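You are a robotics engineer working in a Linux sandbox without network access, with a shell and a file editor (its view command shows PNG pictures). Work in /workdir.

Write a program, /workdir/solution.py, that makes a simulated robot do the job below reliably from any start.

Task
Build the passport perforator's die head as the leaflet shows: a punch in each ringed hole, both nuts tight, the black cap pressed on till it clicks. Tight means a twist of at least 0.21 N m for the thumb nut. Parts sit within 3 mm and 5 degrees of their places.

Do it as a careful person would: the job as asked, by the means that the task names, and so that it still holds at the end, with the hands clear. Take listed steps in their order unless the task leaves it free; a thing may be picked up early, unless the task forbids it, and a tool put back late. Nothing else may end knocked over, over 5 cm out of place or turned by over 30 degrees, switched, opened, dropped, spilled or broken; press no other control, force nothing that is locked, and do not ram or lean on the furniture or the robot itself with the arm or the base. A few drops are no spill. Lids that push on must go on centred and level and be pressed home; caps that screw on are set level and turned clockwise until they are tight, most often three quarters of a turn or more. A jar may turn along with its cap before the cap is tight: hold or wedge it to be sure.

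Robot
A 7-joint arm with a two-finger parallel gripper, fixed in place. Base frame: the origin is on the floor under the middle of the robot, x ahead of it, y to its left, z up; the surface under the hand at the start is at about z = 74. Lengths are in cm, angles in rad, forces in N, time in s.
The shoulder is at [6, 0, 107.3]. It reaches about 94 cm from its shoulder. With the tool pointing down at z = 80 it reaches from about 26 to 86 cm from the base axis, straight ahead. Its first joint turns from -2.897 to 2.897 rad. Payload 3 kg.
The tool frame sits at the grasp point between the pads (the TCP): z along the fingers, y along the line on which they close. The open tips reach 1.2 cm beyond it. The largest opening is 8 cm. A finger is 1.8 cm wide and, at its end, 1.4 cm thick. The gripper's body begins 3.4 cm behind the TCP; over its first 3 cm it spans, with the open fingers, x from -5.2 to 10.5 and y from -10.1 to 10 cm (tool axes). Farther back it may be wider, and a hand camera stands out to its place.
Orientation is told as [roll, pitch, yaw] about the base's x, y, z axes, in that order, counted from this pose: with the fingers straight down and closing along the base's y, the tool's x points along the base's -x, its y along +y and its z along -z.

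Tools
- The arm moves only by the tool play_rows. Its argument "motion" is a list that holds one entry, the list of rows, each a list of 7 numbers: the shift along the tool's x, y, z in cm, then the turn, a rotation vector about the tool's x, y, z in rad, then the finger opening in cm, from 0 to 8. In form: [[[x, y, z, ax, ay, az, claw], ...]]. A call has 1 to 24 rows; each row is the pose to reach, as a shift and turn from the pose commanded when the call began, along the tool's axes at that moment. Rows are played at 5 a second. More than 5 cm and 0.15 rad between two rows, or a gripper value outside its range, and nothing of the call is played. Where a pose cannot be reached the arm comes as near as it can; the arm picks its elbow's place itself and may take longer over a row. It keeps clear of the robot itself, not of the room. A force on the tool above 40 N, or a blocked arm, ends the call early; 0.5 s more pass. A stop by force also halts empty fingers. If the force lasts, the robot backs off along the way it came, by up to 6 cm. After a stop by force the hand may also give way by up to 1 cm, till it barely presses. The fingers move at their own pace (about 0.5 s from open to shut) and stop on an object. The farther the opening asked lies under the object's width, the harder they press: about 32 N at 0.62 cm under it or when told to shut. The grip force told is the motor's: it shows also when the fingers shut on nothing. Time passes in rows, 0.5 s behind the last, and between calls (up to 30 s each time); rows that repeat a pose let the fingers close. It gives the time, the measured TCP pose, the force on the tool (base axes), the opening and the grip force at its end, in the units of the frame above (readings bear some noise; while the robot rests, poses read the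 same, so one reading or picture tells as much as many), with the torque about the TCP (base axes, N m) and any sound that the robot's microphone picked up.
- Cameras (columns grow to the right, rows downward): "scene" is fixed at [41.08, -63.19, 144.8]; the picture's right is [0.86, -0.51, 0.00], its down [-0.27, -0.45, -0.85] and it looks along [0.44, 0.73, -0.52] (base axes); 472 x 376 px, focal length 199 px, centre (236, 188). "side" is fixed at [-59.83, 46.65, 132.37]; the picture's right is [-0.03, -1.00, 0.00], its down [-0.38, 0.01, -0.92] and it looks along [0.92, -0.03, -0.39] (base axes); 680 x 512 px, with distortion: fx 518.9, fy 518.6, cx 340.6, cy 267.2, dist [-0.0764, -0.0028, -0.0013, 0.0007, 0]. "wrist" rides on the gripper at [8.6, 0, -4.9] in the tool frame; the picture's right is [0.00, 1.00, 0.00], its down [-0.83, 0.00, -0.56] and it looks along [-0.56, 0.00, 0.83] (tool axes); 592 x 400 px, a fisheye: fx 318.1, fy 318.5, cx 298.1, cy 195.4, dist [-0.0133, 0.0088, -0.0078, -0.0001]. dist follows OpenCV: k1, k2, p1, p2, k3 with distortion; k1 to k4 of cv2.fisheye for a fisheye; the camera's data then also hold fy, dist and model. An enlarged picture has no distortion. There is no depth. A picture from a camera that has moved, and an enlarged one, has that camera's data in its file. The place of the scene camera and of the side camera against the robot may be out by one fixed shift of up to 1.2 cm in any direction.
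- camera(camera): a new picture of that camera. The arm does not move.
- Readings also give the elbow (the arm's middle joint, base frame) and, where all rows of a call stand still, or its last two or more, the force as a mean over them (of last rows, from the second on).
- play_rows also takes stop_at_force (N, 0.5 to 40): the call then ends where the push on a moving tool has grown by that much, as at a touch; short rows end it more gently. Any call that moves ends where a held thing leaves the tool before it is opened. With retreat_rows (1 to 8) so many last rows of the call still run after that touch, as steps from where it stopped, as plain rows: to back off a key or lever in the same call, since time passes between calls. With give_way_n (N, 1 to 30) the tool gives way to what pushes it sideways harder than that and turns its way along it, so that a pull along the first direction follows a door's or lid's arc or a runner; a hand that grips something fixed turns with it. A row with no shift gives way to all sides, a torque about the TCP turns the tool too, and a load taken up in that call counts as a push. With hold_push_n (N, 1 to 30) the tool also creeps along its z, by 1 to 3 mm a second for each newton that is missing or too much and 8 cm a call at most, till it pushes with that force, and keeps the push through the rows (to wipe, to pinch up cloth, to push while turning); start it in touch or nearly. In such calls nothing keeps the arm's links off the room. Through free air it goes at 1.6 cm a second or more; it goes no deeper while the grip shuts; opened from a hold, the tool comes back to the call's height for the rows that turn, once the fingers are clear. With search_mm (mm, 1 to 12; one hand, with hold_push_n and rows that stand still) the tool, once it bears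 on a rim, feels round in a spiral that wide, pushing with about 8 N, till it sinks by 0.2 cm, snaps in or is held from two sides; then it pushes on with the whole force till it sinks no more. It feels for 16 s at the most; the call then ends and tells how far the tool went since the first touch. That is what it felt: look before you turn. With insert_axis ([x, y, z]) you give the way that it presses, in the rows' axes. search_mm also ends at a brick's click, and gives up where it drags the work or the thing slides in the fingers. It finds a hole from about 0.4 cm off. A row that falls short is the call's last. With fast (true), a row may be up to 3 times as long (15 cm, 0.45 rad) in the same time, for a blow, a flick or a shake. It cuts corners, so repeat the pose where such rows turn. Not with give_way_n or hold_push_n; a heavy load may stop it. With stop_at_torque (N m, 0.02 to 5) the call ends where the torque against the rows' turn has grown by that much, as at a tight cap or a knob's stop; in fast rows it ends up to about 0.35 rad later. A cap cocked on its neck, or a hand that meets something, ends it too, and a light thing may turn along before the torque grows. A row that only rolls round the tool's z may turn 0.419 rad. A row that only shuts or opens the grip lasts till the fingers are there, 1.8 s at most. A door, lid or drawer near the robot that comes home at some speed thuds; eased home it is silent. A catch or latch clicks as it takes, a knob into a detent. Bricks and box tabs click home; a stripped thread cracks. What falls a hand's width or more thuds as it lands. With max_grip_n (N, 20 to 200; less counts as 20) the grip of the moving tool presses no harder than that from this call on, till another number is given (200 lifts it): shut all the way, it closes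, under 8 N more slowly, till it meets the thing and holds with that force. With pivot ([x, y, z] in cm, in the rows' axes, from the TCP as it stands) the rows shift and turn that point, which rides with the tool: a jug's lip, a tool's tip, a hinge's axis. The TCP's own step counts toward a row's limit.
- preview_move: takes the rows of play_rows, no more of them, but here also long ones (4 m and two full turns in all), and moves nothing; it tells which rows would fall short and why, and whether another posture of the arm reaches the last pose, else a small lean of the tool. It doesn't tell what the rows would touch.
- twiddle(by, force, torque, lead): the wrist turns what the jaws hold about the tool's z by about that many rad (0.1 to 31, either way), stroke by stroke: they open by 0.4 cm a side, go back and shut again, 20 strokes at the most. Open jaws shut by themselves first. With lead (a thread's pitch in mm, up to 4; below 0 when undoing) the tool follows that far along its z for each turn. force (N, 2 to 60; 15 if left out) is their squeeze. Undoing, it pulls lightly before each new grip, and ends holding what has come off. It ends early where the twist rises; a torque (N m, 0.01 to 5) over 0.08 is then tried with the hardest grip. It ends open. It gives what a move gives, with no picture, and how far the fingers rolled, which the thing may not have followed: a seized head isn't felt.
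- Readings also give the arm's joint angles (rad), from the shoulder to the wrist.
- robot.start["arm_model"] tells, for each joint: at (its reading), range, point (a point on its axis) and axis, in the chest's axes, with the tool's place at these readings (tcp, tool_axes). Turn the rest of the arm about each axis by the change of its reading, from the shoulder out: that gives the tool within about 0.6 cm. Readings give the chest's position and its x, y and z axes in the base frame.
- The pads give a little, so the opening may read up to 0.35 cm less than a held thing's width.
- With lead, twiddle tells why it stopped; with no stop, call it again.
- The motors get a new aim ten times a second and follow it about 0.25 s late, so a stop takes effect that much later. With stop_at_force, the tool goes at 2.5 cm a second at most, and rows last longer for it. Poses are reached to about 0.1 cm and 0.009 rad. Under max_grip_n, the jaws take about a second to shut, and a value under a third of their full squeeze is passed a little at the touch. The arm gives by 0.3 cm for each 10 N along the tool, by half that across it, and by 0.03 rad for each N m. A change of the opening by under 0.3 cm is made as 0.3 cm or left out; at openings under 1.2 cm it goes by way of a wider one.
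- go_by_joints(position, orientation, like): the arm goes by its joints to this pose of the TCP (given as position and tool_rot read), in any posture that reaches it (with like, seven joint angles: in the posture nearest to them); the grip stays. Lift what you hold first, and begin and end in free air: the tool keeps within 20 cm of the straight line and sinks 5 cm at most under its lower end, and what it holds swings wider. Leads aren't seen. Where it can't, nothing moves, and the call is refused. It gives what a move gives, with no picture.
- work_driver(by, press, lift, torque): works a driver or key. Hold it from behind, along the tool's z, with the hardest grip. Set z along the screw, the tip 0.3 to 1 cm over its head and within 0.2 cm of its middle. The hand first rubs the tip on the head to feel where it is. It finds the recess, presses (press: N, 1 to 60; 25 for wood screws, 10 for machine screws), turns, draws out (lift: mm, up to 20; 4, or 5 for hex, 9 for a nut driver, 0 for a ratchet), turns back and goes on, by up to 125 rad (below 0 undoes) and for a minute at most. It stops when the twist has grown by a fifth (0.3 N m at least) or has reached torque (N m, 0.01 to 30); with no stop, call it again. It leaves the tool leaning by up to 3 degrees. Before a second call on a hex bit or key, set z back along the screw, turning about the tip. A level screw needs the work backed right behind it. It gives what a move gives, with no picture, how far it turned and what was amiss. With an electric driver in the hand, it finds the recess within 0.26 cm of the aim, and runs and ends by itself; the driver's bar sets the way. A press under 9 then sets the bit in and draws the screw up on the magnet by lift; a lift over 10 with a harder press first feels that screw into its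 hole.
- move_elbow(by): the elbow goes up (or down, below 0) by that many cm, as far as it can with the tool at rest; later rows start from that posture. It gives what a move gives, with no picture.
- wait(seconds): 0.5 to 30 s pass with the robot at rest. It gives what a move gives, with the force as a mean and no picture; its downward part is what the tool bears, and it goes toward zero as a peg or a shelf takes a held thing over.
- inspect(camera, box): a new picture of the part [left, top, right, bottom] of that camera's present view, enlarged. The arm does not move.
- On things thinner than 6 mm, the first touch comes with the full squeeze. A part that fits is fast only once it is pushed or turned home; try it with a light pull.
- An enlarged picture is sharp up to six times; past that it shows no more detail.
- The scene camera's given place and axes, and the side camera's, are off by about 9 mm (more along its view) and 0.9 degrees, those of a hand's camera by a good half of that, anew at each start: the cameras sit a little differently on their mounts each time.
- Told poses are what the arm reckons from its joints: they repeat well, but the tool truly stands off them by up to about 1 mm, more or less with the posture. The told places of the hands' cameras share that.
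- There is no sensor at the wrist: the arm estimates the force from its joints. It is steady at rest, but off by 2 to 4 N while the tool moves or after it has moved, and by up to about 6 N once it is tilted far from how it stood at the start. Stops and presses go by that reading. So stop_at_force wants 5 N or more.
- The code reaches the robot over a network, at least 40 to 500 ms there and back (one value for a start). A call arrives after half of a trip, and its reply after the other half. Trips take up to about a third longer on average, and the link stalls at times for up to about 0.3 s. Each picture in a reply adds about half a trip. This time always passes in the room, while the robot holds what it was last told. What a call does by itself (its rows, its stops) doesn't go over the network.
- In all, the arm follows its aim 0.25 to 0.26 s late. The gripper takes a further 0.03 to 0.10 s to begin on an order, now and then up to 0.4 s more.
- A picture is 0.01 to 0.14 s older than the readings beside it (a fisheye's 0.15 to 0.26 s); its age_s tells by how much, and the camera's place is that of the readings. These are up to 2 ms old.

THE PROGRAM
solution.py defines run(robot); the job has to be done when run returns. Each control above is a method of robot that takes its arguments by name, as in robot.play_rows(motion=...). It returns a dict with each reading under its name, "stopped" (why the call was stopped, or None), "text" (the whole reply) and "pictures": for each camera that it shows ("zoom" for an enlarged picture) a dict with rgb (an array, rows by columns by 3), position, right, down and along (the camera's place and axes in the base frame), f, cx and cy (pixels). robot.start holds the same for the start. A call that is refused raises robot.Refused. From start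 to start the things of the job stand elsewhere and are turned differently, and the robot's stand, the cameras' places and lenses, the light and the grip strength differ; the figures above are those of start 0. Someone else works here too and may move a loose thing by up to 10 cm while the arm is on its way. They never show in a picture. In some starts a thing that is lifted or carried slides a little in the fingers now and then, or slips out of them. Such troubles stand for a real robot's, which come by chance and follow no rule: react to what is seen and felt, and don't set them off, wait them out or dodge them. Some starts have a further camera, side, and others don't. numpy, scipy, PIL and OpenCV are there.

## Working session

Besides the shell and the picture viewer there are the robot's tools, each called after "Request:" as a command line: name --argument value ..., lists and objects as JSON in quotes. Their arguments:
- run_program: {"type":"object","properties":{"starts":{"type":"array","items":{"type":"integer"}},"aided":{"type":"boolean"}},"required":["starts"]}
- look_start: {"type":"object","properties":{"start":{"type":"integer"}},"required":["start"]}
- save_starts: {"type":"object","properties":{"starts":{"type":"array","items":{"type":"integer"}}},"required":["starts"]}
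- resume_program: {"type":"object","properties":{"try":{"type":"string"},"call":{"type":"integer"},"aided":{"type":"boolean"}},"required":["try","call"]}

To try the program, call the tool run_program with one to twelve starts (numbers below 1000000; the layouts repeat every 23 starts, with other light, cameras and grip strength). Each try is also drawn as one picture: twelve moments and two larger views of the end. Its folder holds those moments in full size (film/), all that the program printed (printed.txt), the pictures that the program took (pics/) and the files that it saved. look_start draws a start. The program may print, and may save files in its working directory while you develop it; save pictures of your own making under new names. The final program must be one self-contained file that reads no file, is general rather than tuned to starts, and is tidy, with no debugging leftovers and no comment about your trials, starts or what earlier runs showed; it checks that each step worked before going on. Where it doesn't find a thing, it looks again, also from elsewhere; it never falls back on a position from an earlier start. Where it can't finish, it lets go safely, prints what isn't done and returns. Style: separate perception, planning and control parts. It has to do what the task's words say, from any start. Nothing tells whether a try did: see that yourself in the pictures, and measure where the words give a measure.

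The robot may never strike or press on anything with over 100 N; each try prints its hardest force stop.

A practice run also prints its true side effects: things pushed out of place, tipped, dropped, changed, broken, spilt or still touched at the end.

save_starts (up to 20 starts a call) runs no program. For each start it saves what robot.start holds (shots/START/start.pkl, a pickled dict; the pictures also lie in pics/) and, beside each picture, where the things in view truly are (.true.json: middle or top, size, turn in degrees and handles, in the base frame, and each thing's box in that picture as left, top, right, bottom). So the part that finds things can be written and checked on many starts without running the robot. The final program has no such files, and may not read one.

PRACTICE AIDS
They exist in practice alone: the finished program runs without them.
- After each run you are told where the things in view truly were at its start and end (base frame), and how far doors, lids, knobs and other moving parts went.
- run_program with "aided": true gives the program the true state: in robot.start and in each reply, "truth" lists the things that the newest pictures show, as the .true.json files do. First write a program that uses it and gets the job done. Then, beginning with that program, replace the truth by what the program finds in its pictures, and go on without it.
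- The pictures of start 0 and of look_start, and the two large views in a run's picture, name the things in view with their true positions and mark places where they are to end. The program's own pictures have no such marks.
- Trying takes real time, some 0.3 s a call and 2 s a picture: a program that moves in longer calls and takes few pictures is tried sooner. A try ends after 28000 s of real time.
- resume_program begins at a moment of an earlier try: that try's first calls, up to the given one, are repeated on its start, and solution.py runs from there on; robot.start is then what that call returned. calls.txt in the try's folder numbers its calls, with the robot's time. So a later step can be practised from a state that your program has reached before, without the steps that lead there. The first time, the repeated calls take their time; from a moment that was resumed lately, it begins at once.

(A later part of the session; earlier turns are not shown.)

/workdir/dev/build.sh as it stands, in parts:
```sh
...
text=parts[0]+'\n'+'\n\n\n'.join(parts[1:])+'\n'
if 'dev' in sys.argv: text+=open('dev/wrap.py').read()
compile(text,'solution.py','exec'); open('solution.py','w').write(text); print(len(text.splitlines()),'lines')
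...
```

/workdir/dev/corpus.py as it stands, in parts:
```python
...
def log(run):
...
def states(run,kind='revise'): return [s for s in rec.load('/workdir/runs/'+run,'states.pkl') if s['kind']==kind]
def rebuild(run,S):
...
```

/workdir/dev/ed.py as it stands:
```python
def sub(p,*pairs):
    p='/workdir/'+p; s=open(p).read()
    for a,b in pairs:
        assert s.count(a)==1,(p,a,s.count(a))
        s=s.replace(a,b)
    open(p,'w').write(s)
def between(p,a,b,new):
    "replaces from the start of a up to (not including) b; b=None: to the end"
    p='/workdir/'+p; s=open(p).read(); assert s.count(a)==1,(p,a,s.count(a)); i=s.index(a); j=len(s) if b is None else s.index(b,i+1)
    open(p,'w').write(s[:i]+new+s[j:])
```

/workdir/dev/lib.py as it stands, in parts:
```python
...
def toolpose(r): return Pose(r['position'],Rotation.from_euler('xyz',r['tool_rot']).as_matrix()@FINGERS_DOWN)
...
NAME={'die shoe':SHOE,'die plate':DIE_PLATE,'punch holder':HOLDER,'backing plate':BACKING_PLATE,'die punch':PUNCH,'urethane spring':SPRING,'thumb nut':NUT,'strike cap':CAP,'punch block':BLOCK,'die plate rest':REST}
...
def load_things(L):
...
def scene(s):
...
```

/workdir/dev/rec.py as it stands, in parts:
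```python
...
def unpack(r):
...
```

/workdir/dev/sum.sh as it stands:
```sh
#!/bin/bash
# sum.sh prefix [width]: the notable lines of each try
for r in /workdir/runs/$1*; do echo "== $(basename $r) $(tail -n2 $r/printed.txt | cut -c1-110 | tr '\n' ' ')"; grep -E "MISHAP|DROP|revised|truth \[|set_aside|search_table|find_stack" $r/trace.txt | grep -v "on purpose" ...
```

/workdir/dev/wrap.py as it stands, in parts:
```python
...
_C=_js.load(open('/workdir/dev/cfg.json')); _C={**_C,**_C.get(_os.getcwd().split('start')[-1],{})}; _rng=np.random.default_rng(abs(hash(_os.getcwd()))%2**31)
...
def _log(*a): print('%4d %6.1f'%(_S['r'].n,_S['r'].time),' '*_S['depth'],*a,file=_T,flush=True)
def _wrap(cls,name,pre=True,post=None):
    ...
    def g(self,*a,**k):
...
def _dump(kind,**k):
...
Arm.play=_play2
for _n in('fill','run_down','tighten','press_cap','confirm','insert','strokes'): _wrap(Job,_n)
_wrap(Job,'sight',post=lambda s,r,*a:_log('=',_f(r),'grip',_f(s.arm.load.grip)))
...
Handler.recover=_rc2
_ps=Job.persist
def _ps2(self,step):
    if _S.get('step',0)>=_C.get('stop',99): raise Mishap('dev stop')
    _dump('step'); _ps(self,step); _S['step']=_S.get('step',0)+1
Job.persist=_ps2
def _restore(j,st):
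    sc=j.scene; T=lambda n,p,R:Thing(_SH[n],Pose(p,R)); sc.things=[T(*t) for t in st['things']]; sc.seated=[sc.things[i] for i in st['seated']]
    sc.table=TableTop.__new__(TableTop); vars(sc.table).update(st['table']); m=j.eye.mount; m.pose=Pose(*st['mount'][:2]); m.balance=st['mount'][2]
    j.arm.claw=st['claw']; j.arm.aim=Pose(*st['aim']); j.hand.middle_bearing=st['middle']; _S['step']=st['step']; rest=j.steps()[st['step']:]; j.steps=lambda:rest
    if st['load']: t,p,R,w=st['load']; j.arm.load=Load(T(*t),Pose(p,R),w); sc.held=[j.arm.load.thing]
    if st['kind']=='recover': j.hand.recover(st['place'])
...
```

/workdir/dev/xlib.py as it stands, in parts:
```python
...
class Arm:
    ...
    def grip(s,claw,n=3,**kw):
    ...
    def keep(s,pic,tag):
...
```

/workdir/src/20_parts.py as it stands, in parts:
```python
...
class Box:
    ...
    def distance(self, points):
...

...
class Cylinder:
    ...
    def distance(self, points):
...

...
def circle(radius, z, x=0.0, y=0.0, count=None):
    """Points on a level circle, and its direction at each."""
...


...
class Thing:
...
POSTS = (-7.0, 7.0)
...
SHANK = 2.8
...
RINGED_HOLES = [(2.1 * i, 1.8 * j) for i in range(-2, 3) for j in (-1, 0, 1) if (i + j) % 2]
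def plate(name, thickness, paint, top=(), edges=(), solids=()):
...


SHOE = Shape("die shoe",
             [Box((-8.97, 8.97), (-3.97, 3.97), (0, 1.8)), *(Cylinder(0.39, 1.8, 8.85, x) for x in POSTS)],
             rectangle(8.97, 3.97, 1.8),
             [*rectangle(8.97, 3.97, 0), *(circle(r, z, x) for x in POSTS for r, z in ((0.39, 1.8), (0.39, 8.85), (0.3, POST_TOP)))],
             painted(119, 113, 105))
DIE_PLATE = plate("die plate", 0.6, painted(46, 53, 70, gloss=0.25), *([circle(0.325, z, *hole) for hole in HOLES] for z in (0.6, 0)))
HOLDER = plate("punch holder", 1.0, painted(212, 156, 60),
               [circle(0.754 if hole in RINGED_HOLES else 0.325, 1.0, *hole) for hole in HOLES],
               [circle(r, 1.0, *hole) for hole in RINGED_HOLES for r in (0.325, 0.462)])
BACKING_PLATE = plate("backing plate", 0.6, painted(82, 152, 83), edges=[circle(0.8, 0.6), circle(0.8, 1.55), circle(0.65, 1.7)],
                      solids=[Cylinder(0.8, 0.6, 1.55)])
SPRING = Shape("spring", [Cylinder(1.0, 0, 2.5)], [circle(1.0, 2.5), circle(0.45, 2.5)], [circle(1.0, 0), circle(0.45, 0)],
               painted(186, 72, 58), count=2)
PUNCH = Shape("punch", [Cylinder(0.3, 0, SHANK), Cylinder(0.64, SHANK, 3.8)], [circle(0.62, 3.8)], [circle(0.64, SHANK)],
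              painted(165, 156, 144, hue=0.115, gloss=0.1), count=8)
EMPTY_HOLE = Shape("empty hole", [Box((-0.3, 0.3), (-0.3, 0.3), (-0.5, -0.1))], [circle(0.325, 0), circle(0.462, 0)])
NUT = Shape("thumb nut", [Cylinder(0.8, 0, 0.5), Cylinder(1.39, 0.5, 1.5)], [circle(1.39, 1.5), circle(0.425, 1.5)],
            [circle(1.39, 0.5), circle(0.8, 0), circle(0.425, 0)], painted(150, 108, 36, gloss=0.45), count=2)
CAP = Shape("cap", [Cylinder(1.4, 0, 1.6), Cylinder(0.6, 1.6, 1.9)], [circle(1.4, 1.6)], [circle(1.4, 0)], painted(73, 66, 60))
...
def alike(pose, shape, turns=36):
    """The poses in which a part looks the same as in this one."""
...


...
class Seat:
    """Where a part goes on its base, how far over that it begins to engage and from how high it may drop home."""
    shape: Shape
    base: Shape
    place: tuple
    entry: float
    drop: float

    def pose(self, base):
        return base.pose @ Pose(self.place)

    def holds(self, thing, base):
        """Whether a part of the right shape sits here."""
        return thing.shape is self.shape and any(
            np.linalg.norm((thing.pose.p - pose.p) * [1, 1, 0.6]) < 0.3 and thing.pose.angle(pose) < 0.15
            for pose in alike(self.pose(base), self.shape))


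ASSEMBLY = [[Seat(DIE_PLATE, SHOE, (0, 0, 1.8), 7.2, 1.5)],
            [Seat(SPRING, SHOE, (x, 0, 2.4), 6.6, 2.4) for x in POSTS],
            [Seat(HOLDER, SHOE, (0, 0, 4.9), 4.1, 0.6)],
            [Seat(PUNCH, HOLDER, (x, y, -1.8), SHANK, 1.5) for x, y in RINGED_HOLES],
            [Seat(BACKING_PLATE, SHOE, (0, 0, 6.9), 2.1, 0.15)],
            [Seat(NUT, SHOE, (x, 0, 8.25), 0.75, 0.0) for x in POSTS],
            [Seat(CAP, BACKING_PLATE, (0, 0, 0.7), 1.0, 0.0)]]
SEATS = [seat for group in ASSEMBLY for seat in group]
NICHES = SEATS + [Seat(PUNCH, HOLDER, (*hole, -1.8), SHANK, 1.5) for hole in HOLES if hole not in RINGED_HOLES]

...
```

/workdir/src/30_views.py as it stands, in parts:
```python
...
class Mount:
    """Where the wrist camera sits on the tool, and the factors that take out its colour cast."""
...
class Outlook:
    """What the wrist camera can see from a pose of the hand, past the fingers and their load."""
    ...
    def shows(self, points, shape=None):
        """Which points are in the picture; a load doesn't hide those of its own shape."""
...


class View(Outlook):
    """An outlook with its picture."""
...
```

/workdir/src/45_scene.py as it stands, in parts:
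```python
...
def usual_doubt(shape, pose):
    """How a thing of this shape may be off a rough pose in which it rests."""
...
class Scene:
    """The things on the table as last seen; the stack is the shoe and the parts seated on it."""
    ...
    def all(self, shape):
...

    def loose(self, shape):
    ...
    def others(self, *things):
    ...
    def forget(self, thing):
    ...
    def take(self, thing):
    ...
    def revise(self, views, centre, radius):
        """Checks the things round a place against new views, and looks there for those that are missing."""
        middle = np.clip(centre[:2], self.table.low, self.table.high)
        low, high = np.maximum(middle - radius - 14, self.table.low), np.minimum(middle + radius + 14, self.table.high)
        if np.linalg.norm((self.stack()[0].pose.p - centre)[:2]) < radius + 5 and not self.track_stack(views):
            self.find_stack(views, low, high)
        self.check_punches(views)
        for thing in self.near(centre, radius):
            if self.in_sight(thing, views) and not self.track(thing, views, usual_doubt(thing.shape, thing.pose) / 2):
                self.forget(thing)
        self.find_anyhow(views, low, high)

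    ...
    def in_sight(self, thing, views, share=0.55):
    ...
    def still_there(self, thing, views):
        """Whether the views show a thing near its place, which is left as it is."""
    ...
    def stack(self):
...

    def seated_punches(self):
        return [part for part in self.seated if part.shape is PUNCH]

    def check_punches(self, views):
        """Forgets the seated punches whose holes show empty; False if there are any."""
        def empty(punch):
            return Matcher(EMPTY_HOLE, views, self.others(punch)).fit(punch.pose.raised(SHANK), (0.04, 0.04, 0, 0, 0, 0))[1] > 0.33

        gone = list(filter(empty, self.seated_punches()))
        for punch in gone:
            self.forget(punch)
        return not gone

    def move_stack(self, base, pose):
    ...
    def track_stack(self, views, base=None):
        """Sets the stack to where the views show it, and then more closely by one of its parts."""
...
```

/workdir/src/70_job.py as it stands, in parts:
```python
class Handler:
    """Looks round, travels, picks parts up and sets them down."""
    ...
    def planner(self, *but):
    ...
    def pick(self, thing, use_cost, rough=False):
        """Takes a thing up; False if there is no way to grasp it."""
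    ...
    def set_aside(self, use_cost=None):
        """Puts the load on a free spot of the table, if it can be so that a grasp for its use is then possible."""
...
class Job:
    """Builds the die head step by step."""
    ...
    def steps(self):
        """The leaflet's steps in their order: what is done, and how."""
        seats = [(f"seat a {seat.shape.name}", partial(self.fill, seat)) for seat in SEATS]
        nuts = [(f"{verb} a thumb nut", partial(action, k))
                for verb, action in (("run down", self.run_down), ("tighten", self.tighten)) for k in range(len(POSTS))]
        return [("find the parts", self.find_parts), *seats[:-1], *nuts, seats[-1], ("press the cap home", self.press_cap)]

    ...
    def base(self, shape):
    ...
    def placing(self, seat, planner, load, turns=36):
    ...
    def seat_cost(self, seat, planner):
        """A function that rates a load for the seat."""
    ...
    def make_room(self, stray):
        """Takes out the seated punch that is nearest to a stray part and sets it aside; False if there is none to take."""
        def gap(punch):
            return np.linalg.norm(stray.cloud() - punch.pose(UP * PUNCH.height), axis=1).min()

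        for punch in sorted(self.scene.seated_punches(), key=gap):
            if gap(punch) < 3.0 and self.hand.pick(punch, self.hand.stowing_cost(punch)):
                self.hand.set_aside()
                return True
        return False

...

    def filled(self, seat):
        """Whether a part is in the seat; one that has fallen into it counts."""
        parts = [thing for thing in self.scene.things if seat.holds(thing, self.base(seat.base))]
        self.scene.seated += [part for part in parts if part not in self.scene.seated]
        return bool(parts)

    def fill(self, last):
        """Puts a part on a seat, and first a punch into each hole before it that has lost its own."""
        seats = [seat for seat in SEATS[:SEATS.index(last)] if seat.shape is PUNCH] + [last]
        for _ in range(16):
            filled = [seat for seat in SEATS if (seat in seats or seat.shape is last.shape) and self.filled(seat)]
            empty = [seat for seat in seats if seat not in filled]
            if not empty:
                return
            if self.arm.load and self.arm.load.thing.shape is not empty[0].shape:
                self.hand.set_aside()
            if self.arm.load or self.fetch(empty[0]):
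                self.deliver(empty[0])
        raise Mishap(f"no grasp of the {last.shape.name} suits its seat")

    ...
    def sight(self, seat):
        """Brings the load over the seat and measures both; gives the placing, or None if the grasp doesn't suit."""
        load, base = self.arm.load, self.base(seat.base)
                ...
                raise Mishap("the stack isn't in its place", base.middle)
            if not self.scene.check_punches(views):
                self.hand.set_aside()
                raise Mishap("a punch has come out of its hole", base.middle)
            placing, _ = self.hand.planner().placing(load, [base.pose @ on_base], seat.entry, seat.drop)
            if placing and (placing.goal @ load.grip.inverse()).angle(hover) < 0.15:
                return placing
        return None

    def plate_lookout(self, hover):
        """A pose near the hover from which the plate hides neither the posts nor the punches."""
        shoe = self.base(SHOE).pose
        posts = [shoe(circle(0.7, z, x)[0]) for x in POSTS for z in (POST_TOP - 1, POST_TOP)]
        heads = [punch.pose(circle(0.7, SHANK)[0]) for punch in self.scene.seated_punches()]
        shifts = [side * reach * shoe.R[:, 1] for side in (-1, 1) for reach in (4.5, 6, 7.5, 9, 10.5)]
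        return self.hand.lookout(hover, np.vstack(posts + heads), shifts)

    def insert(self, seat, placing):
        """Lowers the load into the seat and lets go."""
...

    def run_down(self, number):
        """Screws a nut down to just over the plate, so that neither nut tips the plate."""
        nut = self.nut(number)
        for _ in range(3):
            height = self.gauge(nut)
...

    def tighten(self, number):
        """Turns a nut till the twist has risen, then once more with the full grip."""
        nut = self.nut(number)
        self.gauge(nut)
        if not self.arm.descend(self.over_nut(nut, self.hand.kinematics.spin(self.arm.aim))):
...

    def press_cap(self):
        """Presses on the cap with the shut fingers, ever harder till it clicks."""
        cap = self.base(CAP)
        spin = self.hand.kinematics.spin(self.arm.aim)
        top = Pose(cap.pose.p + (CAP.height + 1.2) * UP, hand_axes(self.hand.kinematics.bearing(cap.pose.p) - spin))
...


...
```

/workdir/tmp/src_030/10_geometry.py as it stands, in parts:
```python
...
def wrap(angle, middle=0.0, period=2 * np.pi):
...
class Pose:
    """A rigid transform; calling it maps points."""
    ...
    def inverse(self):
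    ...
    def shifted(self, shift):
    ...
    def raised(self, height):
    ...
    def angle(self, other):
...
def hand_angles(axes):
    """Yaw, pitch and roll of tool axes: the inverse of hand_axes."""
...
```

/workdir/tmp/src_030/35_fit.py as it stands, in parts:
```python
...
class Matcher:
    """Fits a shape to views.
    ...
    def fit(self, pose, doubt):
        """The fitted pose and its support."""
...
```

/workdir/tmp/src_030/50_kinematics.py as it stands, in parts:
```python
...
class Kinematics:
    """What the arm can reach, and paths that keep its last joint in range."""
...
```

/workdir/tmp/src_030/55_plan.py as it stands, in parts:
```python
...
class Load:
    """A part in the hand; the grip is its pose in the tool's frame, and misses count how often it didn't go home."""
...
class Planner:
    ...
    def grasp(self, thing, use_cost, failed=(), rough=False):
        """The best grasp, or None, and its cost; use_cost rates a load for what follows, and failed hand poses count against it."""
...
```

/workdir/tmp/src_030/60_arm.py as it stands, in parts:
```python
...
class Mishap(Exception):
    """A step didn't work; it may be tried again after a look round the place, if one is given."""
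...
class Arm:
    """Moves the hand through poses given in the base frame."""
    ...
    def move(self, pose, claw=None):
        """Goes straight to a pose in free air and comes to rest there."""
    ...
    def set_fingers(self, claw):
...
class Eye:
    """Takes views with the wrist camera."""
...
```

```bash
cd /workdir; export OMP_NUM_THREADS=1 OPENBLAS_NUM_THREADS=1; python - <<'E'
import sys; sys.path.insert(0,'dev')
from ed import sub
sub('dev/wrap.py',("for _n in('fill','run_down','tighten','press_cap','confirm','insert','strokes'): _wrap(Job,_n)","for _n in('fill','run_down','tighten','press_cap','confirm','insert','strokes','make_room'): _wrap(Job,_n)\n_wrap(Scene,'check_punches',pre=False,post=lambda s,r,*a:r or _log('EMPTY HOLE'))"),
("    _dump('step'); _ps(self,step)","    if _S.get('step',0) in _C.get('steal',()): _steal(self)\n    _dump('step'); _ps(self,step)"),
("_ps=Job.persist\n","""_ps=Job.persist
def _steal(j):
    sc=j.scene; things,seated=list(sc.things),list(sc.seated); p=sc.seated_punches(); p=p[_rng.integers(len(p))]; keep=p.pose
    try:
        if j.hand.pick(p,lambda L:0):
            to=j.base(HOLDER).pose((_rng.uniform(-4,4),_rng.uniform(-1,1),0))-keep.p; _S['drop']=None
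            j.arm.move(j.arm.aim.shifted((to[0],to[1],-1.6))); j.arm.load=None; j.arm.set_fingers(3.0); j.arm.move(j.arm.aim.raised(5)); _log('DROP stolen punch')
    except Mishap: j.arm.load=None; j.arm.set_fingers(3.0); j.arm.move(j.arm.aim.raised(5)); _log('DROP stolen punch slipped')
    p.pose=keep; sc.things,sc.seated,sc.held=things,seated,[]
"""))
E
sed -i 's/MISHAP|DROP|revised/MISHAP|DROP|EMPTY|make_room|revised/' dev/sum.sh
cat > tmp/p9.py <<'E'
"share of heads and posts that show from the plate lookout"
import sys; sys.path.insert(0,'/workdir/dev')
from corpus import *
for run in sys.argv[1:]:
    S=[s for s in states(run,'step') if s['step']==13][0]; sc,V,T,m=rebuild(run,S); k=Kinematics(log(run)[0][2])
    j=Job.__new__(Job); h=j.hand=Handler.__new__(Handler); j.scene=h.scene=sc; h.kinematics=k; j.arm=h.arm=Arm.__new__(Arm); h.arm.aim=Pose(*S['aim']); h.eye=Eye.__new__(Eye); h.eye.mount=m
    seat=SEATS[12]; th=sc.loose(BACKING_PLATE)[0]; g,c=h.planner(th).grasp(th,j.seat_cost(seat,h.planner(th)))
    if not g: print(run,'nograsp'); continue
    load=h.arm.load=Load(th,g.tool.inverse()@th.pose,g.width); h.arm.gap=g.width; sc.take(th); h.arm.aim=g.tool.raised(6)
    pl,_=j.placing(seat,h.planner(),load); hover=(pl.goal@load.grip.inverse()).raised(seat.entry+1.6); lo=j.plate_lookout(hover); o=Outlook(lo,g.width,m,load)
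    print(run,'w',g.width,np.round(hand_angles(g.tool.R),2),'shift %.1f'%lo.distance(hover),'heads',[round(o.shows(p.pose(circle(0.4,SHANK)[0])).mean(),1) for p in sc.seated_punches()],'posts',[round(o.shows(j.base(SHOE).pose(circle(.7,8.5,x)[0])).mean(),1) for x in POSTS],flush=True)
E
timeout 500 python tmp/p9.py 030_start3{0,1,2,3,4,5,6,7,9}
```

```text
030_start30 w 1.6 [1.85 0.11 0.  ] shift 9.0 heads [np.float64(1.0), np.float64(1.0), np.float64(1.0), np.float64(1.0), np.float64(1.0), np.float64(1.0), np.float64(1.0), np.float64(1.0)] posts [np.float64(1.0), np.float64(1.0)]
030_start31 w 1.6 [ 2.07  0.14 -0.  ] shift 6.0 heads [np.float64(1.0), np.float64(1.0), np.float64(1.0), np.float64(1.0), np.float64(1.0), np.float64(1.0), np.float64(1.0), np.float64(1.0)] posts [np.float64(0.7), np.float64(1.0)]
030_start32 w 1.6 [ 2.8   0.   -0.01] shift 6.0 heads [np.float64(1.0), np.float64(1.0), np.float64(1.0), np.float64(1.0), np.float64(1.0), np.float64(1.0), np.float64(1.0), np.float64(1.0)] posts [np.float64(0.3), np.float64(1.0)]
030_start33 w 1.6 [-2.53  0.09  0.01] shift 4.5 heads [np.float64(1.0), np.float64(1.0), np.float64(1.0), np.float64(1.0), np.float64(1.0), np.float64(1.0), np.float64(1.0), np.float64(1.0)] posts [np.float64(1.0), np.float64(1.0)]
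030_start34 w 1.6 [ 2.31  0.11 -0.  ] shift 4.5 heads [np.float64(0.9), np.float64(1.0), np.float64(1.0), np.float64(1.0), np.float64(1.0), np.float64(1.0), np.float64(1.0), np.float64(1.0)] posts [np.float64(0.8), np.float64(1.0)]
030_start35 w 1.6 [-1.4   0.38  0.07] shift 4.5 heads [np.float64(0.7), np.float64(1.0), np.float64(1.0), np.float64(0.7), np.float64(1.0), np.float64(1.0), np.float64(0.7), np.float64(1.0)] posts [np.float64(1.0), np.float64(1.0)]
030_start36 w 1.6 [-1.39  0.25 -0.  ] shift 4.5 heads [np.float64(1.0), np.float64(0.0), np.float64(1.0), np.float64(1.0), np.float64(0.0), np.float64(1.0), np.float64(1.0), np.float64(0.0)] posts [np.float64(1.0), np.float64(1.0)]
030_start37 w 1.6 [-3.12  0.49  0.  ] shift 6.0 heads [np.float64(1.0), np.float64(1.0), np.float64(1.0), np.float64(1.0), np.float64(1.0), np.float64(1.0), np.float64(1.0), np.float64(1.0)] posts [np.float64(1.0), np.float64(1.0)]
030_start39 w 1.6 [-3.04  0.03 -0.1 ] shift 7.5 heads [np.float64(1.0), np.float64(1.0), np.float64(1.0), np.float64(1.0), np.float64(1.0), np.float64(1.0), np.float64(1.0), np.float64(1.0)] posts [np.float64(1.0), np.float64(1.0)]
```

```bash
cd /workdir; export OMP_NUM_THREADS=1 OPENBLAS_NUM_THREADS=1; python - <<'E'
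import sys; sys.path.insert(0,'dev')
from ed import sub
sub('src/20_parts.py',
('''    """Where a part goes on its base, how far over that it begins to engage and from how high it may drop home."""
''','''    """Where a part goes on its base.

    It begins to engage `entry` over that place, may drop home from `drop` over it, and is later
    screwed down by `sink`.
    """
'''),
('''    drop: float

    def pose(self, base):''','''    drop: float
    sink: float = 0.0

    def pose(self, base):'''),
('''        """Whether a part of the right shape sits here."""
        return thing.shape is self.shape and any(
            np.linalg.norm((thing.pose.p - pose.p) * [1, 1, 0.6]) < 0.3 and thing.pose.angle(pose) < 0.15
            for pose in alike(self.pose(base), self.shape))
''','''        """Whether a part of the right shape sits here, on a base of the right shape."""
        def close(pose):
            x, y, z = thing.pose.p - pose.p
            return np.hypot(x, y) < 0.3 and -0.45 - self.sink < z < 0.45 and thing.pose.angle(pose) < 0.15

        return thing.shape is self.shape and base.shape is self.base and any(map(close, alike(self.pose(base), self.shape)))
'''),
('''ASSEMBLY = [[Seat(DIE_PLATE, SHOE, (0, 0, 1.8), 7.2, 1.5)],
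            [Seat(SPRING, SHOE, (x, 0, 2.4), 6.6, 2.4) for x in POSTS],
            [Seat(HOLDER, SHOE, (0, 0, 4.9), 4.1, 0.6)],
            [Seat(PUNCH, HOLDER, (x, y, -1.8), SHANK, 1.5) for x, y in RINGED_HOLES],
            [Seat(BACKING_PLATE, SHOE, (0, 0, 6.9), 2.1, 0.15)],
            [Seat(NUT, SHOE, (x, 0, 8.25), 0.75, 0.0) for x in POSTS],
            [Seat(CAP, BACKING_PLATE, (0, 0, 0.7), 1.0, 0.0)]]
SEATS = [seat for group in ASSEMBLY for seat in group]
''','''SEATS = [Seat(DIE_PLATE, SHOE, (0, 0, 1.8), 7.2, 1.5),
         *(Seat(SPRING, SHOE, (x, 0, 2.4), 6.6, 2.4) for x in POSTS),
         Seat(HOLDER, SHOE, (0, 0, 4.9), 4.1, 0.6),
         *(Seat(PUNCH, HOLDER, (*hole, -1.8), SHANK, 1.5) for hole in RINGED_HOLES),
         Seat(BACKING_PLATE, SHOE, (0, 0, 6.9), 2.1, 0.15),
         *(Seat(NUT, SHOE, (x, 0, 8.25), 0.75, 0.0, 0.75) for x in POSTS),
         Seat(CAP, BACKING_PLATE, (0, 0, 0.7), 1.0, 0.0)]
'''))
sub('src/45_scene.py',
("        self.check_punches(views)\n","        self.check_top(views)\n"),
('''    def check_punches(self, views):
        """Forgets the seated punches whose holes show empty; False if there are any."""
        def empty(punch):
            return Matcher(EMPTY_HOLE, views, self.others(punch)).fit(punch.pose.raised(SHANK), (0.04, 0.04, 0, 0, 0, 0))[1] > 0.33

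        gone = list(filter(empty, self.seated_punches()))
        for punch in gone:
            self.forget(punch)
        return not gone
''','''    def occupant(self, seat):
        """The part in a seat, or None; one that has fallen into it counts as seated from now on."""
        part = next((thing for thing in self.things if any(seat.holds(thing, base) for base in self.stack())), None)
        if part and part not in self.seated:
            self.seated.append(part)
        return part

    def check_top(self, views):
        """Forgets those of the stack's uppermost parts that the views show to be gone; False if there are any."""
        def gone(part):
            if part.shape is not PUNCH:
                return self.in_sight(part, views) and not self.still_there(part, views)
            hole = Matcher(EMPTY_HOLE, views, self.others(part))
            return hole.fit(part.pose.raised(SHANK), (0.04, 0.04, 0, 0, 0, 0))[1] > 0.33

        lost = [part for part in self.seated if part.shape is self.seated[-1].shape and gone(part)]
        for part in lost:
            self.forget(part)
        return not lost
'''))
sub('src/70_job.py',
('''        nuts = [(f"{verb} a thumb nut", partial(action, k))
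                for verb, action in (("run down", self.run_down), ("tighten", self.tighten)) for k in range(len(POSTS))]
''','''        nuts = [(f"{verb} a thumb nut", partial(action, seat))
                for verb, action in (("run down", self.run_down), ("tighten", self.tighten))
                for seat in SEATS if seat.shape is NUT]
'''),
('''    def filled(self, seat):
        """Whether a part is in the seat; one that has fallen into it counts."""
        parts = [thing for thing in self.scene.things if seat.holds(thing, self.base(seat.base))]
        self.scene.seated += [part for part in parts if part not in self.scene.seated]
        return bool(parts)

    def fill(self, last):
        """Puts a part on a seat, and first a punch into each hole before it that has lost its own."""
        seats = [seat for seat in SEATS[:SEATS.index(last)] if seat.shape is PUNCH] + [last]
        for _ in range(16):
            filled = [seat for seat in SEATS if (seat in seats or seat.shape is last.shape) and self.filled(seat)]
            empty = [seat for seat in seats if seat not in filled]
            if not empty:
                return
''','''    def fill(self, last):
        """Sees to it that a seat, and each seat before it, has its part; gives that of the last."""
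        seats = SEATS[:SEATS.index(last) + 1]
        for _ in range(16):
            parts = {seat: self.scene.occupant(seat) for seat in SEATS if seat in seats or seat.shape is last.shape}
            empty = [seat for seat in seats if parts[seat] is None]
            if not empty:
                return parts[last]
'''),
('''            if not self.scene.check_punches(views):
                self.hand.set_aside()
                raise Mishap("a punch has come out of its hole", base.middle)
''','''            if not self.scene.check_top(views):
                self.hand.set_aside()
                raise Mishap("a part has left its seat", base.middle)
'''),
('''        if not self.scene.check_punches(views):
            raise Mishap("a punch has come out of its hole", base.middle)

    def nut(self, number):
        return [thing for thing in self.scene.seated if thing.shape is NUT][number]
''','''        if not self.scene.check_top(views):
            raise Mishap("a part has left its seat", base.middle)
'''),
('''    def run_down(self, number):
        """Screws a nut down to just over the plate, so that neither nut tips the plate."""
        nut = self.nut(number)
''','''    def run_down(self, seat):
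        """Screws a nut down to just over the plate, so that neither nut tips the plate."""
        nut = self.fill(seat)
'''),
('''    def tighten(self, number):
        """Turns a nut till the twist has risen, then once more with the full grip."""
        nut = self.nut(number)
''','''    def tighten(self, seat):
        """Turns a nut till the twist has risen, then once more with the full grip."""
        nut = self.fill(seat)
'''),
("        cap = self.base(CAP)\n","        cap = self.fill(SEATS[-1])\n"))
sub('dev/wrap.py',("_wrap(Scene,'check_punches',","_wrap(Scene,'check_top',"),("'EMPTY HOLE'","'EMPTY SEAT'"))
E
grep -n "ASSEMBLY" -r tmp/*.py dev/*.py | cut -c1-200; dev/build.sh dev
```

```text
tmp/e4.py:4:seat=ASSEMBLY[0][0]; base=K[0]; th=[t for t in K if t.shape is DIE_PLATE][0]; th.pose=seat.pose(base)
tmp/e4.py:6:seat=ASSEMBLY[1][0]; th=sorted([t for t in K if t.shape is SPRING],key=lambda p:-k.polar(p.pose)[0])[0]
tmp/e5.py:7:th=[t for t in K if t.shape is DIE_PLATE][0]; P2=Planner(k,[t for t in K if t is not th],start); seat=ASSEMBLY[0][0]
tmp/e6.py:19:        for seat in ASSEMBLY[3]:
tmp/p1.py:10:    for seat in [x for g in ASSEMBLY for x in g]:
tmp/p1o.py:11:    for seat in [x for g in ASSEMBLY for x in g]:
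tmp/p2.py:5:    st,V,T,m,K=scene(s); k=Kinematics(st); fixed=[]; seats=[x for g in ASSEMBLY for x in g]
tmp/p4.py:10:    P=Planner(k,[t for t in K if t is not th],Pose(*S['aim'])); C=Counter(); seat=ASSEMBLY[0][0]
tmp/p5.py:6:seat=ASSEMBLY[0][0]; th=next(t for t in K if t.shape is DIE_PLATE); base=next(t for t in K if t.shape is SHOE)
tmp/solution_022.py:1102:ASSEMBLY = [[Seat(DIE_PLATE, SHOE, (0, 0, 1.8), 7.2, 0.9)],
tmp/solution_022.py:1728:        seats = [(f"seat a {seat.shape.name}", partial(self.fill, seat, group)) for group in ASSEMBLY for seat in group]
2352 lines
```

```bash
cd /workdir; export OMP_NUM_THREADS=1 OPENBLAS_NUM_THREADS=1; sed -i 's/\[x for g in ASSEMBLY for x in g\]/SEATS/' tmp/p1.py; cat > tmp/e7.py <<'E'
"support of the top layer at sight and confirm"
import sys; sys.path.insert(0,'/workdir/dev')
from corpus import *
SH={s.name:s for s in NAME.values()}; ORDER=[DIE_PLATE,SPRING,HOLDER,PUNCH,BACKING_PLATE,NUT,CAP]
for run in sys.argv[1:]:
    L=log(run); out=[]
    for F in rec.load('/workdir/runs/'+run,'fits.pkl'):
        if F['caller'] not in('track_load','locate'): continue
        m=Mount(toolpose(L[0][2]),rec.unpack(L[1][2])['pictures']['wrist']); m.pose=Pose(*F['mount'][:2]); m.balance=F['mount'][2]
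        K=load_things(F['others']); me=Thing(SH[F['shape']],Pose(*F['prior'])); V=[]
        if F['caller']=='track_load' and F['doubt'][1]!=.03: continue
        if F['caller']=='locate':
            if F['doubt'][2]!=.3: continue
            K.append(me)
        for c in F['views']:
            last=[r for n,kw,r,t in L[:c] if 'position' in r][-1]; tool=toolpose(last); load=Load(me,tool.inverse()@Pose(*F['pose']),1) if F['caller']=='track_load' else None
            V.append(View(list(rec.unpack(L[c][2])['pictures'].values())[0],tool,last['finger_gap'],m,load))
        sc=Scene(); sc.things=K; shoe=sc.all(SHOE)[0]
        for seat in SEATS: sc.occupant(seat)
        if not sc.seated or sc.seated[-1].shape is PUNCH: continue
        if not sc.track_stack(V): out.append('NOSTACK'); continue
        for p in sc.seated:
            if p.shape is sc.seated[-1].shape:
                out.append('%s%s%s'%(p.shape.name[:2],'*'*(F['caller']=='locate'),'%.2f'%Matcher(p.shape,V,sc.others(p)).fit(p.pose,usual_doubt(p.shape,p.pose)/2)[1] if sc.in_sight(p,V) else '-'))
    print(run,*out,flush=True)
E
(timeout 550 python tmp/e7.py 030_start3{0,1,2,3,4} & timeout 550 python tmp/e7.py 030_start3{5,6,7,9}; wait)
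```

```text
030_start30 di*0.90 di0.89 sp*0.86 sp- sp*- sp*0.85 sp- sp- pu*0.91 pu- ba*0.72 ba- ba- th*0.78 th- th- th*- th*0.73 th0.64 th0.66 ca*0.83
030_start35 di*0.82 di0.85 sp*0.82 sp- sp*- sp*0.77 sp- sp- pu*0.88 pu0.90 ba*0.57 ba0.62 ba0.62 th*0.65 th- th- th*- th*0.69 th0.66 th0.61 ca*0.65
030_start36 di*0.80 di0.70 sp*0.85 sp0.78 sp*0.78 sp*0.84 sp- sp- pu*0.91 pu0.92 ba*0.75 ba- ba- th*0.75 th- th- th*- th*0.74 th- th0.69 ca*0.80
030_start31 di*0.84 di0.86 sp*0.83 sp0.82 sp*0.82 sp*0.80 sp- sp- pu*0.91 pu0.73 ba*0.77 ba- ba- th*0.76 th- th- th*0.75 th*0.73 th- th0.79 ca*0.86
030_start37 di*0.84 di0.84 sp*0.82 sp- sp*- sp*0.77 sp0.74 sp- pu*0.85 pu0.87 ba*0.78 ba0.70 ba0.70 th*0.76 th- th- th*0.64 th*0.75 th0.59 th0.60 ca*0.85
030_start32 di*0.90 di0.65 sp*0.87 sp0.80 sp*0.77 sp*0.86 sp- sp- sp- sp- pu*0.87 pu0.85 ba*0.77 ba0.72 ba0.72 th*0.71 th0.68 th0.68 th*0.73 th*0.70 th- th0.83 ca*0.87
030_start39 di*0.83 di0.85 sp*0.79 sp- sp*- sp*0.82 sp0.82 sp- pu*0.89 pu0.84 ba*0.72 ba- ba- th*0.77 th- th- th*- th*0.71 th0.61 th0.64 ca*0.80
030_start33 di*0.80 di0.79 sp*0.84 sp- sp*- sp*0.75 sp0.80 sp0.61 pu*0.91 pu- ba*0.65 ba0.68 ba0.68 th*0.65 th0.60 th0.60 th*0.60 th*0.72 th0.64 th- ca*0.80
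030_start34 di*0.81 di0.80 sp*0.84 sp0.72 sp*0.76 sp*0.72 sp- sp- pu*0.91 pu0.89 ba*0.67 ba- ba- th*0.69 th- th- th*- th*0.76 th0.73 th0.71 ca*0.80
```

```bash
cd /workdir; export OMP_NUM_THREADS=1 OPENBLAS_NUM_THREADS=1; python - <<'E'
import sys; sys.path.insert(0,'dev')
from ed import sub
sub('src/45_scene.py',
('''    def seated_punches(self):
        return [part for part in self.seated if part.shape is PUNCH]
''','''    def top(self):
        """The uppermost parts of the stack."""
        return [part for part in self.seated if part.shape is self.seated[-1].shape]
'''),
("return self.in_sight(part, views) and not self.still_there(part, views)","return self.in_sight(part, views, 0.25) and not self.still_there(part, views)"),
("        lost = [part for part in self.seated if part.shape is self.seated[-1].shape and gone(part)]\n","        lost = list(filter(gone, self.top()))\n"))
sub('src/70_job.py',
("        for punch in sorted(self.scene.seated_punches(), key=gap):\n","        for punch in sorted((part for part in self.scene.top() if part.shape is PUNCH), key=gap):\n"),
('''        """A pose near the hover from which the plate hides neither the posts nor the punches."""''','''        """A pose near the hover from which the plate hides neither the posts nor the parts it is to lie on."""'''),
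("        heads = [punch.pose(circle(0.7, SHANK)[0]) for punch in self.scene.seated_punches()]\n","        below = [part.middle + circle(0.7, 1.0)[0] for part in self.scene.top()]\n"),
("np.vstack(posts + heads)","np.vstack(posts + below)"))
sub('dev/wrap.py',("p=sc.seated_punches();","p=sc.top();"))
sub('tmp/e7.py',("sc.in_sight(p,V)","sc.in_sight(p,V,.25)"))
E
dev/build.sh dev; (timeout 550 python tmp/e7.py 030_start3{0,1,2,3,4} & timeout 550 python tmp/e7.py 030_start3{5,6,7,9}; wait)
```

```text
2353 lines
030_start35 di*0.82 di0.85 sp*0.82 sp- sp*- sp*0.77 sp0.82 sp0.66 pu*0.88 pu0.90 ba*0.57 ba0.62 ba0.62 th*0.65 th- th- th*- th*0.69 th0.66 th0.61 ca*0.65
030_start30 di*0.90 di0.89 sp*0.86 sp- sp*- sp*0.85 sp0.80 sp0.75 pu*0.91 pu0.80 ba*0.72 ba0.75 ba0.75 th*0.78 th- th- th*- th*0.73 th0.64 th0.66 ca*0.83
030_start36 di*0.80 di0.70 sp*0.85 sp0.78 sp*0.78 sp*0.84 sp- sp- pu*0.91 pu0.92 ba*0.75 ba0.82 ba0.82 th*0.75 th- th- th*- th*0.74 th- th0.69 ca*0.80
030_start31 di*0.84 di0.86 sp*0.83 sp0.82 sp*0.82 sp*0.80 sp- sp- pu*0.91 pu0.73 ba*0.77 ba0.71 ba0.70 th*0.76 th0.48 th0.48 th*0.75 th*0.73 th0.65 th0.79 ca*0.86
030_start37 di*0.84 di0.84 sp*0.82 sp- sp*- sp*0.77 sp0.74 sp0.67 pu*0.85 pu0.87 ba*0.78 ba0.70 ba0.70 th*0.76 th- th- th*0.64 th*0.75 th0.59 th0.60 ca*0.85
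030_start32 di*0.90 di0.65 sp*0.87 sp0.80 sp*0.77 sp*0.86 sp0.78 sp- sp0.79 sp- pu*0.87 pu0.85 ba*0.77 ba0.72 ba0.72 th*0.71 th0.68 th0.68 th*0.73 th*0.70 th- th0.83 ca*0.87
030_start39 di*0.83 di0.85 sp*0.79 sp0.80 sp*0.80 sp*0.82 sp0.82 sp0.72 pu*0.89 pu0.84 ba*0.72 ba0.68 ba0.67 th*0.77 th- th- th*- th*0.71 th0.61 th0.64 ca*0.80
030_start33 di*0.80 di0.79 sp*0.84 sp- sp*- sp*0.75 sp0.80 sp0.61 pu*0.91 pu0.80 ba*0.65 ba0.68 ba0.68 th*0.65 th0.60 th0.60 th*0.60 th*0.72 th0.64 th- ca*0.80
030_start34 di*0.81 di0.80 sp*0.84 sp0.72 sp*0.76 sp*0.72 sp- sp- pu*0.91 pu0.89 ba*0.67 ba0.77 ba0.76 th*0.69 th- th- th*0.70 th*0.76 th0.73 th0.71 ca*0.80
```

```bash
cd /workdir; cat > dev/cfg.json <<'E'
{"1":{"steal":[13],"stop":14},"2":{"steal":[9,13],"stop":14},"4":{"steal":[11,13],"stop":14},
"5":{"drop":{"punch":0.4},"range":[1.0,1.2],"most":3,"stop":14},
"6":{"drop":{"thumb nut":1.0,"cap":1.0},"range":[0,1.0]},
"13":{"drop":{"thumb nut":0.6,"cap":1.0},"range":[0.95,1.2]},
"17":{"drop":{"backing plate":1.0,"cap":1.0},"range":[0.5,1.2]}}
E
cp -r src tmp/src_031
```

```text
(no output)
```

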